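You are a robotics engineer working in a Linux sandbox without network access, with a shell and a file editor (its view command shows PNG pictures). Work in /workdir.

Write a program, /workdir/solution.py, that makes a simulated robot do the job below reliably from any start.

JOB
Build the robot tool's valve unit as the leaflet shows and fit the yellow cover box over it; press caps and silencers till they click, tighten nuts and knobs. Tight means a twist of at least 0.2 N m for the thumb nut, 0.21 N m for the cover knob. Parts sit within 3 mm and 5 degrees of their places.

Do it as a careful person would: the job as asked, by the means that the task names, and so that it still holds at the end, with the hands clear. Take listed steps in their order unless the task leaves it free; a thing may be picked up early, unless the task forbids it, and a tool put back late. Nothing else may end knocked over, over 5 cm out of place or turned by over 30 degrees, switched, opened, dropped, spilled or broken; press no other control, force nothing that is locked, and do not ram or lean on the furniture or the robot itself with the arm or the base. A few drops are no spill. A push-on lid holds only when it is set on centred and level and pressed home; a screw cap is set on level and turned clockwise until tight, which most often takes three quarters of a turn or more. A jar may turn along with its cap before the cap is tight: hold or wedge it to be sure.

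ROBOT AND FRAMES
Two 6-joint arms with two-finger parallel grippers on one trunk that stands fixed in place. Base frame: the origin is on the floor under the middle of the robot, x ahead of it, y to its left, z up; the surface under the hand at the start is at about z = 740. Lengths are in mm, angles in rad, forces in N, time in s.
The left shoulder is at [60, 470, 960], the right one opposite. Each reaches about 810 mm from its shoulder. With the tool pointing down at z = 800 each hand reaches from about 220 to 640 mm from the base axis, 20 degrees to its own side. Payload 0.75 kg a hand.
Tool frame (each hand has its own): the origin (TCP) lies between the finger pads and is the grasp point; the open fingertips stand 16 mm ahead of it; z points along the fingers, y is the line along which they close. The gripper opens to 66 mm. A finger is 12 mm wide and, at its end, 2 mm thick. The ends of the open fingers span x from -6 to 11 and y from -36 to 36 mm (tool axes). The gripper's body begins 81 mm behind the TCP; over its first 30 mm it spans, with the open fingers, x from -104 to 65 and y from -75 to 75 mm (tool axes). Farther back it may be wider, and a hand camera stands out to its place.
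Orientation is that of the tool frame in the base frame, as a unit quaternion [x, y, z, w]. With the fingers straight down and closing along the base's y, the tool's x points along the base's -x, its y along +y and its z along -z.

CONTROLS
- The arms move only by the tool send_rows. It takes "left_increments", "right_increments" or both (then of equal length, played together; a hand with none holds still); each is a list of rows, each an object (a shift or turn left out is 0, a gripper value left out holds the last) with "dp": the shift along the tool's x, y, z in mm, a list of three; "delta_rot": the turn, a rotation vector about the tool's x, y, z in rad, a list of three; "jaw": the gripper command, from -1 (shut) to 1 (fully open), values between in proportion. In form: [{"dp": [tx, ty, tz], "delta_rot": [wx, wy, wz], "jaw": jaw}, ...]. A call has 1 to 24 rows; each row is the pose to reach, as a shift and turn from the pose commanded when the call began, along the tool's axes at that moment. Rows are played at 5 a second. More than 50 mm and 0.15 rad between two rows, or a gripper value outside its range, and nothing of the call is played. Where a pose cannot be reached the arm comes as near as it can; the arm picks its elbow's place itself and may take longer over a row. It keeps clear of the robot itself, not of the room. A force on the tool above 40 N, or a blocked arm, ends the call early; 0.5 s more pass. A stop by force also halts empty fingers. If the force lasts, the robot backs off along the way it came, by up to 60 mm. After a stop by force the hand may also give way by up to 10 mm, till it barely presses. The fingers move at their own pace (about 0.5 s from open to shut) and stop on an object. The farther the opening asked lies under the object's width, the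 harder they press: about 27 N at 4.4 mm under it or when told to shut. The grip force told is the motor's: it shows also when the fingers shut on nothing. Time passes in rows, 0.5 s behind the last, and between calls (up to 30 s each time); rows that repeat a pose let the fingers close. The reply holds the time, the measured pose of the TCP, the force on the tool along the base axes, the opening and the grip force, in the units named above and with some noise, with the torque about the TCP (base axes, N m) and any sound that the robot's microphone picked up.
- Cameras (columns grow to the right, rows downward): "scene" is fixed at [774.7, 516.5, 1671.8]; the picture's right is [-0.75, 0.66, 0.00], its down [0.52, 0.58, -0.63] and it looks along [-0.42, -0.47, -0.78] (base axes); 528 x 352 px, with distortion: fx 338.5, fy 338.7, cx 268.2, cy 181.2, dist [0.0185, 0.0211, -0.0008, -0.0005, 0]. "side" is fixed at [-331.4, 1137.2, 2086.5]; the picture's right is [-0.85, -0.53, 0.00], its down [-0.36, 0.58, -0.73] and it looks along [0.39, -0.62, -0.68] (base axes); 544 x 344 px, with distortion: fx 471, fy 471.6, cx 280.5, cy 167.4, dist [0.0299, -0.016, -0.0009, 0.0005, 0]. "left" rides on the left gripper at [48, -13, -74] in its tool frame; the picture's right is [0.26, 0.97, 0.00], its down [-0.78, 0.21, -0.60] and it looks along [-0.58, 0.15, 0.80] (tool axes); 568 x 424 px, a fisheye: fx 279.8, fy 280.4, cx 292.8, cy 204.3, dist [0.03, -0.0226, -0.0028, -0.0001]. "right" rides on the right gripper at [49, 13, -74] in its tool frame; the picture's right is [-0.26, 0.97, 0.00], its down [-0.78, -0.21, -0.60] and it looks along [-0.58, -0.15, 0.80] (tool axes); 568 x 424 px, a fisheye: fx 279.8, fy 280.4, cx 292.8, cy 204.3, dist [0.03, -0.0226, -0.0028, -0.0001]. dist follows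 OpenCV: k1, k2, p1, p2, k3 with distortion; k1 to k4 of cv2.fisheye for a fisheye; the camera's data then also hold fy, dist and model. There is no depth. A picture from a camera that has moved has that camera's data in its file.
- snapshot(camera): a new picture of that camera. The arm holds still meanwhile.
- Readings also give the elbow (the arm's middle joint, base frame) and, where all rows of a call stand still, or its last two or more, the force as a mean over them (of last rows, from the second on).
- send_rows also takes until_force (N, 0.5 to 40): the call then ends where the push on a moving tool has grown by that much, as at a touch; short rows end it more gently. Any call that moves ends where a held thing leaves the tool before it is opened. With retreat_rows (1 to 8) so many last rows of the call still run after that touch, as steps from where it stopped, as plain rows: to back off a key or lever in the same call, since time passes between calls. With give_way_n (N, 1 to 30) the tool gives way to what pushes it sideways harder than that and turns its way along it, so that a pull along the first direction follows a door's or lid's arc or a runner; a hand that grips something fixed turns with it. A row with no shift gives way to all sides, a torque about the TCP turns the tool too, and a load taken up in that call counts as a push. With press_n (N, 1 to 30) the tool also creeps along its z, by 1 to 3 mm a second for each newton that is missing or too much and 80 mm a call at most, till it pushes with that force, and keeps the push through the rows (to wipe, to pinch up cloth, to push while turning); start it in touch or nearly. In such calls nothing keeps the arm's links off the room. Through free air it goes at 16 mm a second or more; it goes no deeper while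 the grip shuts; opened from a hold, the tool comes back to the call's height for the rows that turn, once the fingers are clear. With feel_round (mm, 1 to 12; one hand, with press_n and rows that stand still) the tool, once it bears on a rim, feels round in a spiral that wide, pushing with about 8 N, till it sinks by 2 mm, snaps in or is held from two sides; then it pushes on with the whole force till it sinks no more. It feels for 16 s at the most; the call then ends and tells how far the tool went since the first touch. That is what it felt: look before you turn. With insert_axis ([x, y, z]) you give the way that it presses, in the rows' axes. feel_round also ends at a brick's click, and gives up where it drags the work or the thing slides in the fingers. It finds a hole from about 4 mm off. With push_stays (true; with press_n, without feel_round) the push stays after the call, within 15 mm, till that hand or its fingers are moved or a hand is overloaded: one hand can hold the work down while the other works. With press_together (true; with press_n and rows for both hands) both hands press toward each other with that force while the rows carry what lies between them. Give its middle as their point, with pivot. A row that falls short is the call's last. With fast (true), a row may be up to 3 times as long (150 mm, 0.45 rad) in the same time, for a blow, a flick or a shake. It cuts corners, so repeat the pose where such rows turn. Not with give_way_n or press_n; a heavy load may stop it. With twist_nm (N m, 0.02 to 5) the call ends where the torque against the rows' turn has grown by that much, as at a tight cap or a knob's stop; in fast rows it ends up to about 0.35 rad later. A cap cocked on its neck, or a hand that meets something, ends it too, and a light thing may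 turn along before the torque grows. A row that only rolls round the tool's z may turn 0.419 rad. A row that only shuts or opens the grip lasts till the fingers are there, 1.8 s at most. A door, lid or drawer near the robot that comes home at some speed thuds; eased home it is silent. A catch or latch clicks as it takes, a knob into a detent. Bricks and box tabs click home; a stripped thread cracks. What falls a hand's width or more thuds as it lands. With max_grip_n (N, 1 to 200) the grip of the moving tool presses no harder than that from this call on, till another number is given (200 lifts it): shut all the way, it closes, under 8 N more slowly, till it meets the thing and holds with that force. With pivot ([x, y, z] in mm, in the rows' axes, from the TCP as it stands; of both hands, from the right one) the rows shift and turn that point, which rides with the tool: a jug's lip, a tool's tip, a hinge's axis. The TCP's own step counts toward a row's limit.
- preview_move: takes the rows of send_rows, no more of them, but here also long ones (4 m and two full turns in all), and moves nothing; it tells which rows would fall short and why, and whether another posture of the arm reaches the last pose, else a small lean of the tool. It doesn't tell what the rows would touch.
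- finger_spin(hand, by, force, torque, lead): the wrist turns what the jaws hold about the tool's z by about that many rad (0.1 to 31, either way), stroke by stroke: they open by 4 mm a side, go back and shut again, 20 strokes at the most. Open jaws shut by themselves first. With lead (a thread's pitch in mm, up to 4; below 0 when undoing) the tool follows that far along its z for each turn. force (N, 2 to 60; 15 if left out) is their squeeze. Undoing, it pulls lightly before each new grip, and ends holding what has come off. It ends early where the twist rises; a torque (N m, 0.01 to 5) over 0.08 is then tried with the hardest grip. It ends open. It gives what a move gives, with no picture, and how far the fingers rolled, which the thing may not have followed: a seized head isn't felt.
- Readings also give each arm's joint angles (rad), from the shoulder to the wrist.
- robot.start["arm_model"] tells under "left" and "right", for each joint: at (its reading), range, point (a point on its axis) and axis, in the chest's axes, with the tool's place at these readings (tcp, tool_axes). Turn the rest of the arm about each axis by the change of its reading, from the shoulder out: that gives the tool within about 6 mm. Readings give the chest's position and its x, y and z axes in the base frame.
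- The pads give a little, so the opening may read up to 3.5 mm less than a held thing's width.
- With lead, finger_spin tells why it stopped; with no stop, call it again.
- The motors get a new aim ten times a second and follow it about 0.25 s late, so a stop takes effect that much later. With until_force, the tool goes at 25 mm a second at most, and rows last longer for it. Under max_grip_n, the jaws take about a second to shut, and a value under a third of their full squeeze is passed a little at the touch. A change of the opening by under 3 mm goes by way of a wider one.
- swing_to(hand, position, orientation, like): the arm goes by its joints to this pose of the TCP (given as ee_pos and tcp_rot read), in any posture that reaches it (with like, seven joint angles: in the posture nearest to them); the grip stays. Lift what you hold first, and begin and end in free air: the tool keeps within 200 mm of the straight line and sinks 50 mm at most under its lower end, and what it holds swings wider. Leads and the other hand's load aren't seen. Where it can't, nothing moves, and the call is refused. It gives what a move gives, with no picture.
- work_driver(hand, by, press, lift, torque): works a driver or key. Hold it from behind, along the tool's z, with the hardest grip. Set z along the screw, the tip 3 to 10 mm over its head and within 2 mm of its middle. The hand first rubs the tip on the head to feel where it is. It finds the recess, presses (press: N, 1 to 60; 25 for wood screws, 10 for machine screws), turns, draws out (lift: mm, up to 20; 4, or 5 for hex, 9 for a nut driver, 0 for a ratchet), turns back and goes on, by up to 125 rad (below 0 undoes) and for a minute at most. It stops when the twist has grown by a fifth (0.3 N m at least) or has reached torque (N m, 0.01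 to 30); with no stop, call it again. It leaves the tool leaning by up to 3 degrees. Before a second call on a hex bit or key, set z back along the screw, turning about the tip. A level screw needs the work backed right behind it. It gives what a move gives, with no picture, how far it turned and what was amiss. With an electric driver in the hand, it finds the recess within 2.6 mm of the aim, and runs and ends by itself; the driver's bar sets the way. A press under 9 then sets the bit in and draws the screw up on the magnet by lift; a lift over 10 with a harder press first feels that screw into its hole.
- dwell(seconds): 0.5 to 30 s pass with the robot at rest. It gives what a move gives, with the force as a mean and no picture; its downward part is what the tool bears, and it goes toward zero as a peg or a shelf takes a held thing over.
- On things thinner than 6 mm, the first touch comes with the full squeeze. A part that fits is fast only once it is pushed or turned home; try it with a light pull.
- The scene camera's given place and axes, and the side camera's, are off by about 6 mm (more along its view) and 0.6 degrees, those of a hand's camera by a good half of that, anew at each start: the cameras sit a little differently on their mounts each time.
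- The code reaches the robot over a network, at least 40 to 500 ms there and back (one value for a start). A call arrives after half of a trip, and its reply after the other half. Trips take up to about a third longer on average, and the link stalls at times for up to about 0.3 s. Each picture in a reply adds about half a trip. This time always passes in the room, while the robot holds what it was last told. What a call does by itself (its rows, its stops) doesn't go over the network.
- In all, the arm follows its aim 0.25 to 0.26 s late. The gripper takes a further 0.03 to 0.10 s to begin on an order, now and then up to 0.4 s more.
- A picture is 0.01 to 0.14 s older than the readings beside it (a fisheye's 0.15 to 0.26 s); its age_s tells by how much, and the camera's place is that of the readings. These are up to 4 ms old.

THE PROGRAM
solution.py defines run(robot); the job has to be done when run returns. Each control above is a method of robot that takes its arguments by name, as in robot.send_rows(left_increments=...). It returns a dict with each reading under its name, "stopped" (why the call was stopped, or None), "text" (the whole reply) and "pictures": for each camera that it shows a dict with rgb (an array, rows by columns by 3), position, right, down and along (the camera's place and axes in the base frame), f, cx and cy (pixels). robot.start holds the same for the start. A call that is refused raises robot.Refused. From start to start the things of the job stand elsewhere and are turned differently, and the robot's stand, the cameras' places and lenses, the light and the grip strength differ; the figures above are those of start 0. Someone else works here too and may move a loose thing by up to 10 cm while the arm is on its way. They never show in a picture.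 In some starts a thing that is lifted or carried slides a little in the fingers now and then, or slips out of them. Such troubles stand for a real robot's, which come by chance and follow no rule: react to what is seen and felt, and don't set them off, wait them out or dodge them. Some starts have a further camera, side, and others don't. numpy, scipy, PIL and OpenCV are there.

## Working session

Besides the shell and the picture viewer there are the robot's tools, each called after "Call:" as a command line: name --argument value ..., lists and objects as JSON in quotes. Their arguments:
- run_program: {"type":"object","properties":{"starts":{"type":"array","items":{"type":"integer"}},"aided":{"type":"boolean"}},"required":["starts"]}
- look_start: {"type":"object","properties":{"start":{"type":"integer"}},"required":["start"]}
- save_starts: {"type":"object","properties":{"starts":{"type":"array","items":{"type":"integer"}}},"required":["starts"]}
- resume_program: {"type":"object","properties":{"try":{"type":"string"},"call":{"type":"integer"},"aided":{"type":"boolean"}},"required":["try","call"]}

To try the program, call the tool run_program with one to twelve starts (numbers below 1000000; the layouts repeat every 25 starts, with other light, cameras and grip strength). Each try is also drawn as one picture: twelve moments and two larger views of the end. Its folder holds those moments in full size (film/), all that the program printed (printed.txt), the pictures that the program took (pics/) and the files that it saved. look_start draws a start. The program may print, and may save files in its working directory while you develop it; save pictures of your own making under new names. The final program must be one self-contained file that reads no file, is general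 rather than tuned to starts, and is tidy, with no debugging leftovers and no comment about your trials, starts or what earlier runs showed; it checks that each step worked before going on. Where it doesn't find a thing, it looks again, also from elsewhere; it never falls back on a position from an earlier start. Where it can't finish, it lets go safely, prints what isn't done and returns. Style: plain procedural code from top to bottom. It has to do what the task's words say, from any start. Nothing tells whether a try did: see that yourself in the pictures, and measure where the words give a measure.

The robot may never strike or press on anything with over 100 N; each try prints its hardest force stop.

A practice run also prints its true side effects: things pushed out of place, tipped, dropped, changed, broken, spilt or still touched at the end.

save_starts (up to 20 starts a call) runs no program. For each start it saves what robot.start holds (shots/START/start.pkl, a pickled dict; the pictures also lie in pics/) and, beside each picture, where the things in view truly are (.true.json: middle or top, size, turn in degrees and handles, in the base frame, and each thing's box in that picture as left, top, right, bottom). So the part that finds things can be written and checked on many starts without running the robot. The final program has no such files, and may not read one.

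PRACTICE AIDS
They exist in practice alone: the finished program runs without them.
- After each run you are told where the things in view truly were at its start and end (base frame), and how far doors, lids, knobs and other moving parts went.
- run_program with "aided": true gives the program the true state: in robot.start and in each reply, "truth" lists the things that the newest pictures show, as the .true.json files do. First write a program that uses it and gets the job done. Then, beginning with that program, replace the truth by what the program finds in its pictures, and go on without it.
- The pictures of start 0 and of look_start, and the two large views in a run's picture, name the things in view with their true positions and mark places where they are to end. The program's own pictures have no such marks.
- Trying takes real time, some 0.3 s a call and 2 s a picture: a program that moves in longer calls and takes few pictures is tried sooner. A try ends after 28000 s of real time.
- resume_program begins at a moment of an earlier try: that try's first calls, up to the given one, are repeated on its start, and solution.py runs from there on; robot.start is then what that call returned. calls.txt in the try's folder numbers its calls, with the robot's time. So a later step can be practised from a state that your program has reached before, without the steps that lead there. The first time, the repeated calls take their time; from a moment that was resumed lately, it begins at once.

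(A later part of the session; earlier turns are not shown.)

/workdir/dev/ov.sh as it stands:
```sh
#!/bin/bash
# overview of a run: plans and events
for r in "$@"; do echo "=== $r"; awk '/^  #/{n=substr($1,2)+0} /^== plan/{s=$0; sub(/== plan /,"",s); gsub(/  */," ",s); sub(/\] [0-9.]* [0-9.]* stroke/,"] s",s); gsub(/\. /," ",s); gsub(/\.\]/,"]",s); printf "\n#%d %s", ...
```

Call:
run_program --starts '[600,601,602,605,606,610,613,614,616,619,621,624]'

```text
start 600: the program ran to its end; ended at 1793 s after 789 calls; force stops 1, the hardest at 40 N; side effects: none; picture: runs/028_start600/film.png
truly, at the start (base frame, mm): air valve middle [545.0, -11.0, 774.0], turned -130.0 degrees; solenoid coil middle [209.0, 3.0, 752.0], turned 105.0 degrees; air valve middle [367.0, 374.0, 774.0], turned -144.0 degrees; solenoid coil middle [223.0, 234.0, 752.0], turned -164.0 degrees; air valve middle [613.0, 276.0, 774.0], turned 99.0 degrees; solenoid coil middle [343.0, 482.0, 752.0], turned -179.0 degrees; blanking block middle [569.0, 144.0, 758.0], turned 178.0 degrees; clamp bar middle [283.0, 192.0, 756.0], turned -97.0 degrees; yellow cover middle [327.0, -505.0, 815.0], turned -174.0 degrees; coil cap middle [366.0, 122.0, 746.0], turned 164.0 degrees; coil cap middle [220.0, -119.0, 746.0], turned -138.0 degrees; coil cap middle [217.0, -56.0, 746.0], turned -119.0 degrees; thumb nut middle [264.0, 43.0, 747.0], turned 176.0 degrees; exhaust silencer middle [312.0, 346.0, 759.0], turned 125.0 degrees; cover knob middle [510.0, -334.0, 749.0], turned 81.0 degrees; thumb nut middle [426.0, -303.0, 747.0], turned -157.0 degrees
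truly, at the end (base frame, mm): air valve middle [382.0, -34.0, 814.0], turned -90.0 degrees; solenoid coil middle [395.0, -98.0, 828.0], turned -53.0 degrees; air valve middle [382.0, -2.0, 814.0], turned -90.0 degrees; solenoid coil middle [395.0, -35.0, 828.0], turned -73.0 degrees; air valve middle [382.0, -99.0, 814.0], turned -90.0 degrees; solenoid coil middle [395.0, -2.0, 828.0], turned 122.0 degrees; blanking block middle [382.0, -67.0, 798.0], turned 90.0 degrees; clamp bar middle [366.0, -51.0, 820.0], turned 90.0 degrees; yellow cover middle [394.0, -52.0, 830.0], turned -90.0 degrees; coil cap middle [395.0, -2.0, 846.0], turned 149.0 degrees; coil cap middle [395.0, -34.0, 846.0], turned 87.0 degrees; thumb nut middle [366.0, 26.0, 831.0], turned -156.0 degrees; exhaust silencer middle [433.0, -82.0, 797.0], turned 52.0 degrees; cover knob middle [425.0, 45.0, 872.0], turned 179.0 degrees; thumb nut middle [366.0, -126.0, 831.0], turned -20.0 degrees; exhaust silencer middle [433.0, -18.0, 797.0], turned -63.0 degrees
The valve unit is built and covered.

start 601: the program ran to its end; ended at 767 s after 424 calls; force stops 0; side effects: none; picture: runs/028_start601/film.png
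truly, at the start (base frame, mm): air valve middle [416.0, 479.0, 774.0], turned -70.0 degrees; solenoid coil middle [627.0, 370.0, 752.0], turned -122.0 degrees; air valve middle [408.0, 415.0, 774.0], turned -93.0 degrees; solenoid coil middle [453.0, 351.0, 752.0], turned 12.0 degrees; air valve middle [633.0, 502.0, 774.0], turned 5.0 degrees; solenoid coil middle [610.0, 235.0, 752.0], turned -13.0 degrees; blanking block middle [624.0, 141.0, 758.0], turned -58.0 degrees; clamp bar middle [305.0, 309.0, 756.0], turned -118.0 degrees; yellow cover middle [531.0, -329.0, 815.0], turned -58.0 degrees; coil cap middle [286.0, 157.0, 746.0], turned 48.0 degrees; coil cap middle [416.0, 587.0, 746.0], turned -135.0 degrees; coil cap middle [350.0, 427.0, 746.0], turned 148.0 degrees; thumb nut middle [287.0, -44.0, 747.0], turned -35.0 degrees; exhaust silencer middle [566.0, 6.0, 759.0], turned 102.0 degrees; cover knob middle [439.0, -78.0, 749.0], turned -157.0 degrees; thumb nut middle [273.0, 56.0, 747.0], turned -72.0 degrees
truly, at the end (base frame, mm): air valve middle [432.0, 148.0, 814.0], turned -90.0 degrees; solenoid coil middle [627.0, 370.0, 752.0], turned -122.0 degrees; air valve middle [408.0, 415.0, 774.0], turned -93.0 degrees; solenoid coil middle [453.0, 351.0, 752.0], turned 12.0 degrees; air valve middle [633.0, 502.0, 774.0], turned 5.0 degrees; solenoid coil middle [610.0, 235.0, 752.0], turned -13.0 degrees; blanking block middle [624.0, 141.0, 758.0], turned -58.0 degrees; clamp bar middle [305.0, 309.0, 756.0], turned -118.0 degrees; yellow cover middle [531.0, -329.0, 815.0], turned -58.0 degrees; coil cap middle [286.0, 157.0, 746.0], turned 48.0 degrees; coil cap middle [416.0, 587.0, 746.0], turned -135.0 degrees; coil cap middle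 [350.0, 427.0, 746.0], turned 148.0 degrees; thumb nut middle [287.0, -44.0, 747.0], turned -35.0 degrees; exhaust silencer middle [483.0, 68.0, 797.0], turned 146.0 degrees; cover knob middle [439.0, -78.0, 749.0], turned -157.0 degrees; thumb nut middle [273.0, 56.0, 747.0], turned -72.0 degrees
Not done: valve, blanking block, clamp bar, thumb nut, coil, cap, cover, knob

start 602: the program ran to its end; ended at 2041 s after 824 calls; force stops 0; side effects: none; picture: runs/028_start602/film.png
truly, at the start (base frame, mm): air valve middle [504.0, 524.0, 774.0], turned 139.0 degrees; solenoid coil middle [674.0, 412.0, 752.0], turned -154.0 degrees; air valve middle [585.0, 309.0, 774.0], turned -48.0 degrees; solenoid coil middle [353.0, 312.0, 752.0], turned -48.0 degrees; air valve middle [581.0, 118.0, 774.0], turned -173.0 degrees; solenoid coil middle [680.0, 324.0, 752.0], turned 166.0 degrees; blanking block middle [414.0, 248.0, 758.0], turned -13.0 degrees; clamp bar middle [240.0, 310.0, 756.0], turned -90.0 degrees; yellow cover middle [376.0, -347.0, 815.0], turned 148.0 degrees; coil cap middle [572.0, 202.0, 746.0], turned -73.0 degrees; coil cap middle [291.0, 389.0, 746.0], turned 144.0 degrees; coil cap middle [224.0, 181.0, 746.0], turned -161.0 degrees; thumb nut middle [525.0, 74.0, 747.0], turned -132.0 degrees; exhaust silencer middle [524.0, -4.0, 759.0], turned -179.0 degrees; cover knob middle [228.0, -56.0, 749.0], turned 20.0 degrees; thumb nut middle [205.0, -161.0, 747.0], turned -166.0 degrees
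truly, at the end (base frame, mm): air valve middle [382.0, 66.0, 814.0], turned -90.0 degrees; solenoid coil middle [395.0, 66.0, 828.0], turned 129.0 degrees; air valve middle [382.0, 98.0, 814.0], turned -90.0 degrees; solenoid coil middle [396.0, 98.0, 828.0], turned -67.0 degrees; air valve middle [382.0, 1.0, 814.0], turned -90.0 degrees; solenoid coil middle [394.0, 2.0, 828.0], turned -158.0 degrees; blanking block middle [382.0, 34.0, 798.0], turned -90.0 degrees; clamp bar middle [367.0, 50.0, 820.0], turned 90.0 degrees; yellow cover middle [396.0, 49.0, 827.0], turned -90.0 degrees; coil cap middle [395.0, 66.0, 846.0], turned -103.0 degrees; coil cap middle [395.0, 98.0, 846.0], turned 97.0 degrees; thumb nut middle [366.0, 126.0, 831.0], turned 177.0 degrees; exhaust silencer middle [433.0, 18.0, 797.0], turned 151.0 degrees; cover knob middle [425.0, 145.0, 869.0], turned -61.0 degrees; exhaust silencer middle [433.0, 82.0, 797.0], turned 93.0 degrees; cover knob middle [425.0, -45.0, 869.0], turned 29.0 degrees
The valve unit is built and covered.

start 605: the program ran to its end; ended at 2166 s after 996 calls; force stops 0; side effects: none; picture: runs/028_start605/film.png
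truly, at the start (base frame, mm): air valve middle [330.0, 505.0, 774.0], turned -131.0 degrees; solenoid coil middle [405.0, 397.0, 752.0], turned 154.0 degrees; air valve middle [685.0, 436.0, 774.0], turned -157.0 degrees; solenoid coil middle [345.0, 238.0, 752.0], turned -77.0 degrees; air valve middle [625.0, 371.0, 774.0], turned 17.0 degrees; solenoid coil middle [331.0, 387.0, 752.0], turned -92.0 degrees; blanking block middle [588.0, 167.0, 758.0], turned -44.0 degrees; clamp bar middle [277.0, 318.0, 756.0], turned -85.0 degrees; yellow cover middle [520.0, -325.0, 815.0], turned -147.0 degrees; coil cap middle [402.0, 323.0, 746.0], turned -30.0 degrees; coil cap middle [243.0, 455.0, 746.0], turned -171.0 degrees; coil cap middle [572.0, -71.0, 746.0], turned -12.0 degrees; thumb nut middle [274.0, 85.0, 747.0], turned -67.0 degrees; exhaust silencer middle [341.0, 313.0, 759.0], turned -56.0 degrees; cover knob middle [599.0, -19.0, 749.0], turned 12.0 degrees; thumb nut middle [365.0, -144.0, 747.0], turned -47.0 degrees
truly, at the end (base frame, mm): air valve middle [432.0, 98.0, 814.0], turned -90.0 degrees; solenoid coil middle [445.0, 98.0, 828.0], turned 124.0 degrees; air valve middle [432.0, 2.0, 814.0], turned -90.0 degrees; solenoid coil middle [445.0, 2.0, 828.0], turned -80.0 degrees; air valve middle [432.0, 66.0, 814.0], turned -90.0 degrees; solenoid coil middle [444.0, 67.0, 828.0], turned -128.0 degrees; blanking block middle [432.0, 34.0, 798.0], turned -90.0 degrees; clamp bar middle [416.0, 51.0, 820.0], turned 90.0 degrees; yellow cover middle [444.0, 51.0, 827.0], turned -90.0 degrees; coil cap middle [445.0, 98.0, 846.0], turned -69.0 degrees; coil cap middle [445.0, 66.0, 846.0], turned -111.0 degrees; coil cap middle [445.0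, 2.0, 846.0], turned -12.0 degrees; thumb nut middle [416.0, 126.0, 831.0], turned 38.0 degrees; exhaust silencer middle [483.0, 82.0, 797.0], turned -85.0 degrees; cover knob middle [475.0, 145.0, 869.0], turned -8.0 degrees; thumb nut middle [416.0, -26.0, 831.0], turned 4.0 degrees
The valve unit is built and covered.

start 606: the program ran to its end; ended at 1659 s after 848 calls; force stops 1, the hardest at 40 N; side effects: none; picture: runs/028_start606/film.png
truly, at the start (base frame, mm): air valve middle [628.0, 277.0, 774.0], turned -44.0 degrees; solenoid coil middle [431.0, 493.0, 752.0], turned -3.0 degrees; air valve middle [339.0, 526.0, 774.0], turned 122.0 degrees; solenoid coil middle [397.0, 293.0, 752.0], turned -112.0 degrees; air valve middle [380.0, 380.0, 774.0], turned 40.0 degrees; solenoid coil middle [271.0, 37.0, 752.0], turned -118.0 degrees; blanking block middle [685.0, 486.0, 758.0], turned 21.0 degrees; clamp bar middle [257.0, 338.0, 756.0], turned -78.0 degrees; yellow cover middle [467.0, -334.0, 815.0], turned -35.0 degrees; coil cap middle [317.0, 363.0, 746.0], turned -83.0 degrees; coil cap middle [443.0, -67.0, 746.0], turned -34.0 degrees; coil cap middle [228.0, 137.0, 746.0], turned 29.0 degrees; thumb nut middle [343.0, -86.0, 747.0], turned 75.0 degrees; exhaust silencer middle [609.0, 357.0, 759.0], turned -46.0 degrees; cover knob middle [264.0, -31.0, 749.0], turned 16.0 degrees; thumb nut middle [584.0, 164.0, 747.0], turned -175.0 degrees
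truly, at the end (base frame, mm): air valve middle [432.0, 52.0, 814.0], turned -90.0 degrees; solenoid coil middle [445.0, 116.0, 828.0], turned -63.0 degrees; air valve middle [432.0, 116.0, 814.0], turned -90.0 degrees; solenoid coil middle [446.0, 148.0, 828.0], turned -126.0 degrees; air valve middle [432.0, 148.0, 814.0], turned -90.0 degrees; solenoid coil middle [446.0, 51.0, 828.0], turned 136.0 degrees; blanking block middle [432.0, 84.0, 798.0], turned -90.0 degrees; clamp bar middle [416.0, 100.0, 820.0], turned 90.0 degrees; yellow cover middle [444.0, 101.0, 827.0], turned -90.0 degrees; coil cap middle [445.0, 148.0, 846.0], turned -98.0 degrees; thumb nut middle [416.0, 24.0, 831.0], turned 140.0 degrees; exhaust silencer middle [483.0, 132.0, 797.0], turned -76.0 degrees; cover knob middle [475.0, 195.0, 869.0], turned 148.0 degrees; thumb nut middle [416.0, 176.0, 831.0], turned 122.0 degrees; exhaust silencer middle [483.0, 68.0, 797.0], turned -14.0 degrees; cover knob middle [475.0, 5.0, 869.0], turned -60.0 degrees
The valve unit is built and covered.

start 610: the program ran to its end; ended at 1762 s after 815 calls; force stops 0; side effects: none; picture: runs/028_start610/film.png
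truly, at the start (base frame, mm): air valve middle [600.0, 73.0, 774.0], turned -128.0 degrees; solenoid coil middle [379.0, 305.0, 752.0], turned -82.0 degrees; air valve middle [494.0, 538.0, 774.0], turned -76.0 degrees; solenoid coil middle [677.0, 230.0, 752.0], turned -117.0 degrees; air valve middle [343.0, 440.0, 774.0], turned 178.0 degrees; solenoid coil middle [615.0, 187.0, 752.0], turned 47.0 degrees; blanking block middle [396.0, 204.0, 758.0], turned 28.0 degrees; clamp bar middle [259.0, 249.0, 756.0], turned -99.0 degrees; yellow cover middle [419.0, -333.0, 815.0], turned 3.0 degrees; coil cap middle [334.0, 333.0, 746.0], turned 34.0 degrees; coil cap middle [309.0, 150.0, 746.0], turned 76.0 degrees; coil cap middle [230.0, 86.0, 746.0], turned -37.0 degrees; thumb nut middle [580.0, -204.0, 747.0], turned -170.0 degrees; exhaust silencer middle [565.0, 101.0, 749.0], turned 108.0 degrees; cover knob middle [315.0, -176.0, 749.0], turned -130.0 degrees; thumb nut middle [282.0, -51.0, 747.0], turned -63.0 degrees
truly, at the end (base frame, mm): air valve middle [432.0, -48.0, 814.0], turned -90.0 degrees; solenoid coil middle [445.0, 48.0, 828.0], turned -98.0 degrees; air valve middle [432.0, 16.0, 814.0], turned -90.0 degrees; solenoid coil middle [445.0, -47.0, 828.0], turned -156.0 degrees; air valve middle [432.0, 48.0, 814.0], turned -90.0 degrees; solenoid coil middle [444.0, 16.0, 828.0], turned -6.0 degrees; blanking block middle [432.0, -16.0, 798.0], turned 90.0 degrees; clamp bar middle [416.0, 1.0, 820.0], turned 90.0 degrees; yellow cover middle [446.0, 1.0, 827.0], turned -90.0 degrees; coil cap middle [445.0, 16.0, 846.0], turned 4.0 degrees; coil cap middle [445.0, 48.0, 846.0], turned 75.0 degrees; coil cap middle [445.0, -48.0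, 846.0], turned -142.0 degrees; thumb nut middle [416.0, -76.0, 831.0], turned -86.0 degrees; exhaust silencer middle [483.0, -32.0, 797.0], turned 139.0 degrees; cover knob middle [475.0, -95.0, 869.0], turned -46.0 degrees; thumb nut middle [416.0, 76.0, 831.0], turned -148.0 degrees
The valve unit is built and covered.

start 613: the program ran to its end; ended at 2042 s after 1003 calls; force stops 0; side effects: none; picture: runs/028_start613/film.png
truly, at the start (base frame, mm): air valve middle [692.0, 478.0, 774.0], turned 8.0 degrees; solenoid coil middle [450.0, 456.0, 752.0], turned 101.0 degrees; air valve middle [643.0, 140.0, 774.0], turned 104.0 degrees; solenoid coil middle [452.0, 381.0, 752.0], turned 28.0 degrees; air valve middle [289.0, 236.0, 774.0], turned 11.0 degrees; solenoid coil middle [316.0, 153.0, 752.0], turned -173.0 degrees; blanking block middle [658.0, 284.0, 758.0], turned 146.0 degrees; clamp bar middle [341.0, 383.0, 756.0], turned -90.0 degrees; yellow cover middle [494.0, -295.0, 815.0], turned -176.0 degrees; coil cap middle [389.0, 443.0, 746.0], turned -73.0 degrees; coil cap middle [302.0, 295.0, 746.0], turned -100.0 degrees; coil cap middle [648.0, 412.0, 746.0], turned 72.0 degrees; thumb nut middle [371.0, -77.0, 747.0], turned -154.0 degrees; exhaust silencer middle [663.0, 221.0, 759.0], turned -137.0 degrees; cover knob middle [619.0, -77.0, 749.0], turned 142.0 degrees; thumb nut middle [486.0, -164.0, 747.0], turned -70.0 degrees
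truly, at the end (base frame, mm): air valve middle [482.0, 116.0, 814.0], turned -90.0 degrees; solenoid coil middle [496.0, 148.0, 828.0], turned 56.0 degrees; air valve middle [482.0, 52.0, 814.0], turned -90.0 degrees; solenoid coil middle [496.0, 116.0, 828.0], turned -32.0 degrees; air valve middle [482.0, 148.0, 814.0], turned -89.0 degrees; solenoid coil middle [495.0, 52.0, 828.0], turned -175.0 degrees; blanking block middle [482.0, 84.0, 798.0], turned 90.0 degrees; clamp bar middle [467.0, 99.0, 820.0], turned 90.0 degrees; yellow cover middle [494.0, 101.0, 827.0], turned -90.0 degrees; coil cap middle [495.0, 148.0, 846.0], turned -79.0 degrees; coil cap middle [495.0, 52.0, 846.0], turned -70.0 degrees; coil cap middle [495.0, 116.0, 846.0], turned 11.0 degrees; thumb nut middle [466.0, 176.0, 831.0], turned 117.0 degrees; exhaust silencer middle [533.0, 68.0, 797.0], turned -152.0 degrees; cover knob middle [525.0, 5.0, 869.0], turned 126.0 degrees; thumb nut middle [466.0, 24.0, 831.0], turned 38.0 degrees
The valve unit is built and covered.

start 614: the program ran to its end; ended at 1739 s after 773 calls; force stops 0; side effects: none; picture: runs/028_start614/film.png
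truly, at the start (base frame, mm): air valve middle [491.0, 484.0, 774.0], turned 141.0 degrees; solenoid coil middle [376.0, 335.0, 752.0], turned -40.0 degrees; air valve middle [255.0, 417.0, 774.0], turned -158.0 degrees; solenoid coil middle [306.0, 419.0, 752.0], turned -78.0 degrees; air valve middle [638.0, 232.0, 774.0], turned -24.0 degrees; solenoid coil middle [366.0, 423.0, 752.0], turned -32.0 degrees; blanking block middle [413.0, 218.0, 758.0], turned -52.0 degrees; clamp bar middle [277.0, 264.0, 756.0], turned -80.0 degrees; yellow cover middle [464.0, -409.0, 815.0], turned -34.0 degrees; coil cap middle [353.0, 180.0, 746.0], turned 133.0 degrees; coil cap middle [445.0, 294.0, 746.0], turned -40.0 degrees; coil cap middle [568.0, 127.0, 746.0], turned 64.0 degrees; thumb nut middle [290.0, 53.0, 747.0], turned 112.0 degrees; exhaust silencer middle [555.0, 497.0, 759.0], turned -173.0 degrees; cover knob middle [577.0, -120.0, 749.0], turned 110.0 degrees; thumb nut middle [330.0, -252.0, 747.0], turned 170.0 degrees
truly, at the end (base frame, mm): air valve middle [432.0, 16.0, 814.0], turned -89.0 degrees; solenoid coil middle [445.0, 16.0, 828.0], turned -98.0 degrees; air valve middle [432.0, 48.0, 814.0], turned -90.0 degrees; solenoid coil middle [445.0, 48.0, 828.0], turned -111.0 degrees; air valve middle [432.0, -48.0, 814.0], turned -90.0 degrees; solenoid coil middle [445.0, -48.0, 828.0], turned -7.0 degrees; blanking block middle [432.0, -16.0, 798.0], turned -90.0 degrees; clamp bar middle [416.0, 0.0, 820.0], turned 90.0 degrees; yellow cover middle [444.0, -2.0, 827.0], turned -90.0 degrees; coil cap middle [445.0, 48.0, 846.0], turned 131.0 degrees; coil cap middle [445.0, 16.0, 846.0], turned -73.0 degrees; coil cap middle [445.0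, -48.0, 846.0], turned 49.0 degrees; thumb nut middle [416.0, 76.0, 831.0], turned -147.0 degrees; exhaust silencer middle [483.0, 32.0, 797.0], turned 172.0 degrees; cover knob middle [475.0, -95.0, 869.0], turned 118.0 degrees; thumb nut middle [416.0, -76.0, 831.0], turned -46.0 degrees
The valve unit is built and covered.

start 616: the program ran to its end; ended at 1744 s after 842 calls; force stops 0; side effects: none; picture: runs/028_start616/film.png
truly, at the start (base frame, mm): air valve middle [365.0, 357.0, 774.0], turned -180.0 degrees; solenoid coil middle [243.0, 401.0, 752.0], turned -101.0 degrees; air valve middle [595.0, 103.0, 774.0], turned 97.0 degrees; solenoid coil middle [319.0, 450.0, 752.0], turned -131.0 degrees; air valve middle [644.0, 305.0, 774.0], turned 11.0 degrees; solenoid coil middle [265.0, 117.0, 752.0], turned -90.0 degrees; blanking block middle [417.0, 278.0, 758.0], turned -157.0 degrees; clamp bar middle [283.0, 264.0, 756.0], turned -100.0 degrees; yellow cover middle [504.0, -454.0, 815.0], turned 128.0 degrees; coil cap middle [448.0, 193.0, 746.0], turned 131.0 degrees; coil cap middle [401.0, 432.0, 746.0], turned 5.0 degrees; coil cap middle [233.0, 1.0, 746.0], turned 177.0 degrees; thumb nut middle [439.0, -230.0, 747.0], turned -141.0 degrees; exhaust silencer middle [604.0, 250.0, 759.0], turned 20.0 degrees; cover knob middle [597.0, 34.0, 749.0], turned 158.0 degrees; thumb nut middle [342.0, -193.0, 747.0], turned 171.0 degrees
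truly, at the end (base frame, mm): air valve middle [432.0, 48.0, 814.0], turned -90.0 degrees; solenoid coil middle [445.0, -48.0, 828.0], turned -39.0 degrees; air valve middle [432.0, -48.0, 814.0], turned -90.0 degrees; solenoid coil middle [445.0, 16.0, 828.0], turned -160.0 degrees; air valve middle [432.0, 16.0, 814.0], turned -90.0 degrees; solenoid coil middle [445.0, 48.0, 828.0], turned -75.0 degrees; blanking block middle [432.0, -16.0, 798.0], turned 89.0 degrees; clamp bar middle [416.0, 0.0, 820.0], turned 89.0 degrees; yellow cover middle [444.0, -1.0, 827.0], turned -90.0 degrees; coil cap middle [445.0, 16.0, 846.0], turned -37.0 degrees; coil cap middle [445.0, -48.0, 846.0], turned 55.0 degrees; thumb nut middle [416.0, 76.0, 831.0], turned 17.0 degrees; exhaust silencer middle [483.0, -32.0, 797.0], turned 5.0 degrees; cover knob middle [475.0, 95.0, 869.0], turned 108.0 degrees; thumb nut middle [416.0, -76.0, 831.0], turned -108.0 degrees; exhaust silencer middle [483.0, 32.0, 797.0], turned -87.0 degrees
The valve unit is built and covered.

start 619: the program ran to its end; ended at 1867 s after 965 calls; force stops 0; side effects: none; picture: runs/028_start619/film.png
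truly, at the start (base frame, mm): air valve middle [611.0, 200.0, 774.0], turned -65.0 degrees; solenoid coil middle [513.0, 591.0, 752.0], turned 13.0 degrees; air valve middle [310.0, 454.0, 774.0], turned -87.0 degrees; solenoid coil middle [611.0, 263.0, 752.0], turned -24.0 degrees; air valve middle [619.0, 484.0, 774.0], turned -36.0 degrees; solenoid coil middle [431.0, 370.0, 752.0], turned -127.0 degrees; blanking block middle [651.0, 354.0, 758.0], turned -93.0 degrees; clamp bar middle [324.0, 339.0, 756.0], turned -106.0 degrees; yellow cover middle [610.0, -314.0, 815.0], turned 61.0 degrees; coil cap middle [364.0, 488.0, 746.0], turned 75.0 degrees; coil cap middle [418.0, 480.0, 746.0], turned -92.0 degrees; coil cap middle [237.0, -13.0, 746.0], turned 154.0 degrees; thumb nut middle [302.0, -123.0, 747.0], turned 13.0 degrees; exhaust silencer middle [399.0, 533.0, 759.0], turned 47.0 degrees; cover knob middle [575.0, 89.0, 749.0], turned -163.0 degrees; thumb nut middle [512.0, -85.0, 747.0], turned -73.0 degrees
truly, at the end (base frame, mm): air valve middle [432.0, 52.0, 814.0], turned -89.0 degrees; solenoid coil middle [445.0, 115.0, 828.0], turned -62.0 degrees; air valve middle [432.0, 116.0, 814.0], turned -91.0 degrees; solenoid coil middle [446.0, 52.0, 828.0], turned 6.0 degrees; air valve middle [432.0, 148.0, 814.0], turned -90.0 degrees; solenoid coil middle [446.0, 147.0, 828.0], turned -157.0 degrees; blanking block middle [432.0, 84.0, 798.0], turned -90.0 degrees; clamp bar middle [416.0, 100.0, 820.0], turned 89.0 degrees; yellow cover middle [445.0, 100.0, 827.0], turned -90.0 degrees; coil cap middle [445.0, 116.0, 846.0], turned 16.0 degrees; coil cap middle [445.0, 148.0, 846.0], turned -138.0 degrees; coil cap middle [445.0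, 52.0, 846.0], turned -86.0 degrees; thumb nut middle [416.0, 176.0, 831.0], turned 4.0 degrees; exhaust silencer middle [483.0, 132.0, 797.0], turned 2.0 degrees; cover knob middle [475.0, 195.0, 869.0], turned 163.0 degrees; exhaust silencer middle [483.0, 68.0, 797.0], turned -124.0 degrees
The valve unit is built and covered.

start 621: the program ran to its end; ended at 1688 s after 818 calls; force stops 0; side effects: none; picture: runs/028_start621/film.png
truly, at the start (base frame, mm): air valve middle [608.0, 272.0, 774.0], turned 166.0 degrees; solenoid coil middle [410.0, 454.0, 752.0], turned -65.0 degrees; air valve middle [591.0, 113.0, 774.0], turned 178.0 degrees; solenoid coil middle [306.0, 458.0, 752.0], turned 171.0 degrees; air valve middle [431.0, 240.0, 774.0], turned 134.0 degrees; solenoid coil middle [358.0, 251.0, 752.0], turned 32.0 degrees; blanking block middle [501.0, 585.0, 758.0], turned -155.0 degrees; clamp bar middle [286.0, 296.0, 756.0], turned -107.0 degrees; yellow cover middle [447.0, -350.0, 815.0], turned 117.0 degrees; coil cap middle [682.0, 412.0, 746.0], turned 110.0 degrees; coil cap middle [453.0, 340.0, 746.0], turned 175.0 degrees; coil cap middle [256.0, 146.0, 746.0], turned -60.0 degrees; thumb nut middle [403.0, -143.0, 747.0], turned -10.0 degrees; exhaust silencer middle [283.0, 73.0, 759.0], turned -172.0 degrees; cover knob middle [266.0, 0.0, 749.0], turned 113.0 degrees; thumb nut middle [521.0, -159.0, 747.0], turned -73.0 degrees
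truly, at the end (base frame, mm): air valve middle [432.0, 98.0, 814.0], turned -90.0 degrees; solenoid coil middle [445.0, 66.0, 828.0], turned -141.0 degrees; air valve middle [432.0, 2.0, 814.0], turned -91.0 degrees; solenoid coil middle [445.0, 2.0, 828.0], turned -83.0 degrees; air valve middle [432.0, 66.0, 814.0], turned -90.0 degrees; solenoid coil middle [446.0, 98.0, 828.0], turned 23.0 degrees; blanking block middle [432.0, 34.0, 798.0], turned 90.0 degrees; clamp bar middle [417.0, 50.0, 820.0], turned -90.0 degrees; yellow cover middle [444.0, 50.0, 827.0], turned -90.0 degrees; coil cap middle [445.0, 2.0, 846.0], turned 65.0 degrees; coil cap middle [445.0, 98.0, 846.0], turned 145.0 degrees; coil cap middle [445.0, 66.0, 846.0], turned -89.0 degrees; thumb nut middle [416.0, -26.0, 831.0], turned 96.0 degrees; exhaust silencer middle [483.0, 82.0, 797.0], turned -173.0 degrees; cover knob middle [475.0, 145.0, 869.0], turned -24.0 degrees; thumb nut middle [416.0, 126.0, 831.0], turned 110.0 degrees
The valve unit is built and covered.

start 624: the program ran to its end; ended at 1812 s after 845 calls; force stops 1, the hardest at 40 N; side effects: none; picture: runs/028_start624/film.png
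truly, at the start (base frame, mm): air valve middle [625.0, 157.0, 751.0], turned 67.0 degrees; solenoid coil middle [342.0, 436.0, 752.0], turned -31.0 degrees; air valve middle [390.0, 227.0, 774.0], turned 44.0 degrees; solenoid coil middle [383.0, 364.0, 752.0], turned 52.0 degrees; air valve middle [490.0, 466.0, 774.0], turned 150.0 degrees; solenoid coil middle [434.0, 115.0, 752.0], turned 110.0 degrees; blanking block middle [728.0, 346.0, 758.0], turned 43.0 degrees; clamp bar middle [297.0, 252.0, 756.0], turned -91.0 degrees; yellow cover middle [402.0, -393.0, 815.0], turned -2.0 degrees; coil cap middle [240.0, 333.0, 746.0], turned -165.0 degrees; coil cap middle [429.0, 283.0, 746.0], turned 37.0 degrees; coil cap middle [350.0, 302.0, 746.0], turned -99.0 degrees; thumb nut middle [255.0, -79.0, 747.0], turned 112.0 degrees; exhaust silencer middle [590.0, 16.0, 759.0], turned 175.0 degrees; cover knob middle [407.0, -247.0, 749.0], turned 21.0 degrees; thumb nut middle [316.0, -245.0, 747.0], turned -8.0 degrees
truly, at the end (base frame, mm): air valve middle [432.0, -98.0, 814.0], turned -90.0 degrees; solenoid coil middle [446.0, -98.0, 828.0], turned -136.0 degrees; air valve middle [432.0, -2.0, 814.0], turned -90.0 degrees; solenoid coil middle [446.0, -35.0, 828.0], turned -41.0 degrees; air valve middle [432.0, -34.0, 814.0], turned -90.0 degrees; solenoid coil middle [445.0, -2.0, 828.0], turned 114.0 degrees; blanking block middle [432.0, -66.0, 798.0], turned -90.0 degrees; clamp bar middle [417.0, -51.0, 820.0], turned 90.0 degrees; yellow cover middle [445.0, -51.0, 827.0], turned -90.0 degrees; coil cap middle [445.0, -98.0, 846.0], turned -90.0 degrees; coil cap middle [445.0, -2.0, 846.0], turned 21.0 degrees; coil cap middle [445.0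, -34.0, 846.0], turned -173.0 degrees; exhaust silencer middle [483.0, -82.0, 797.0], turned 176.0 degrees; cover knob middle [475.0, 45.0, 869.0], turned 52.0 degrees; exhaust silencer middle [483.0, -18.0, 797.0], turned -12.0 degrees; cover knob middle [475.0, -145.0, 869.0], turned 5.0 degrees
The valve unit is built and covered.
```

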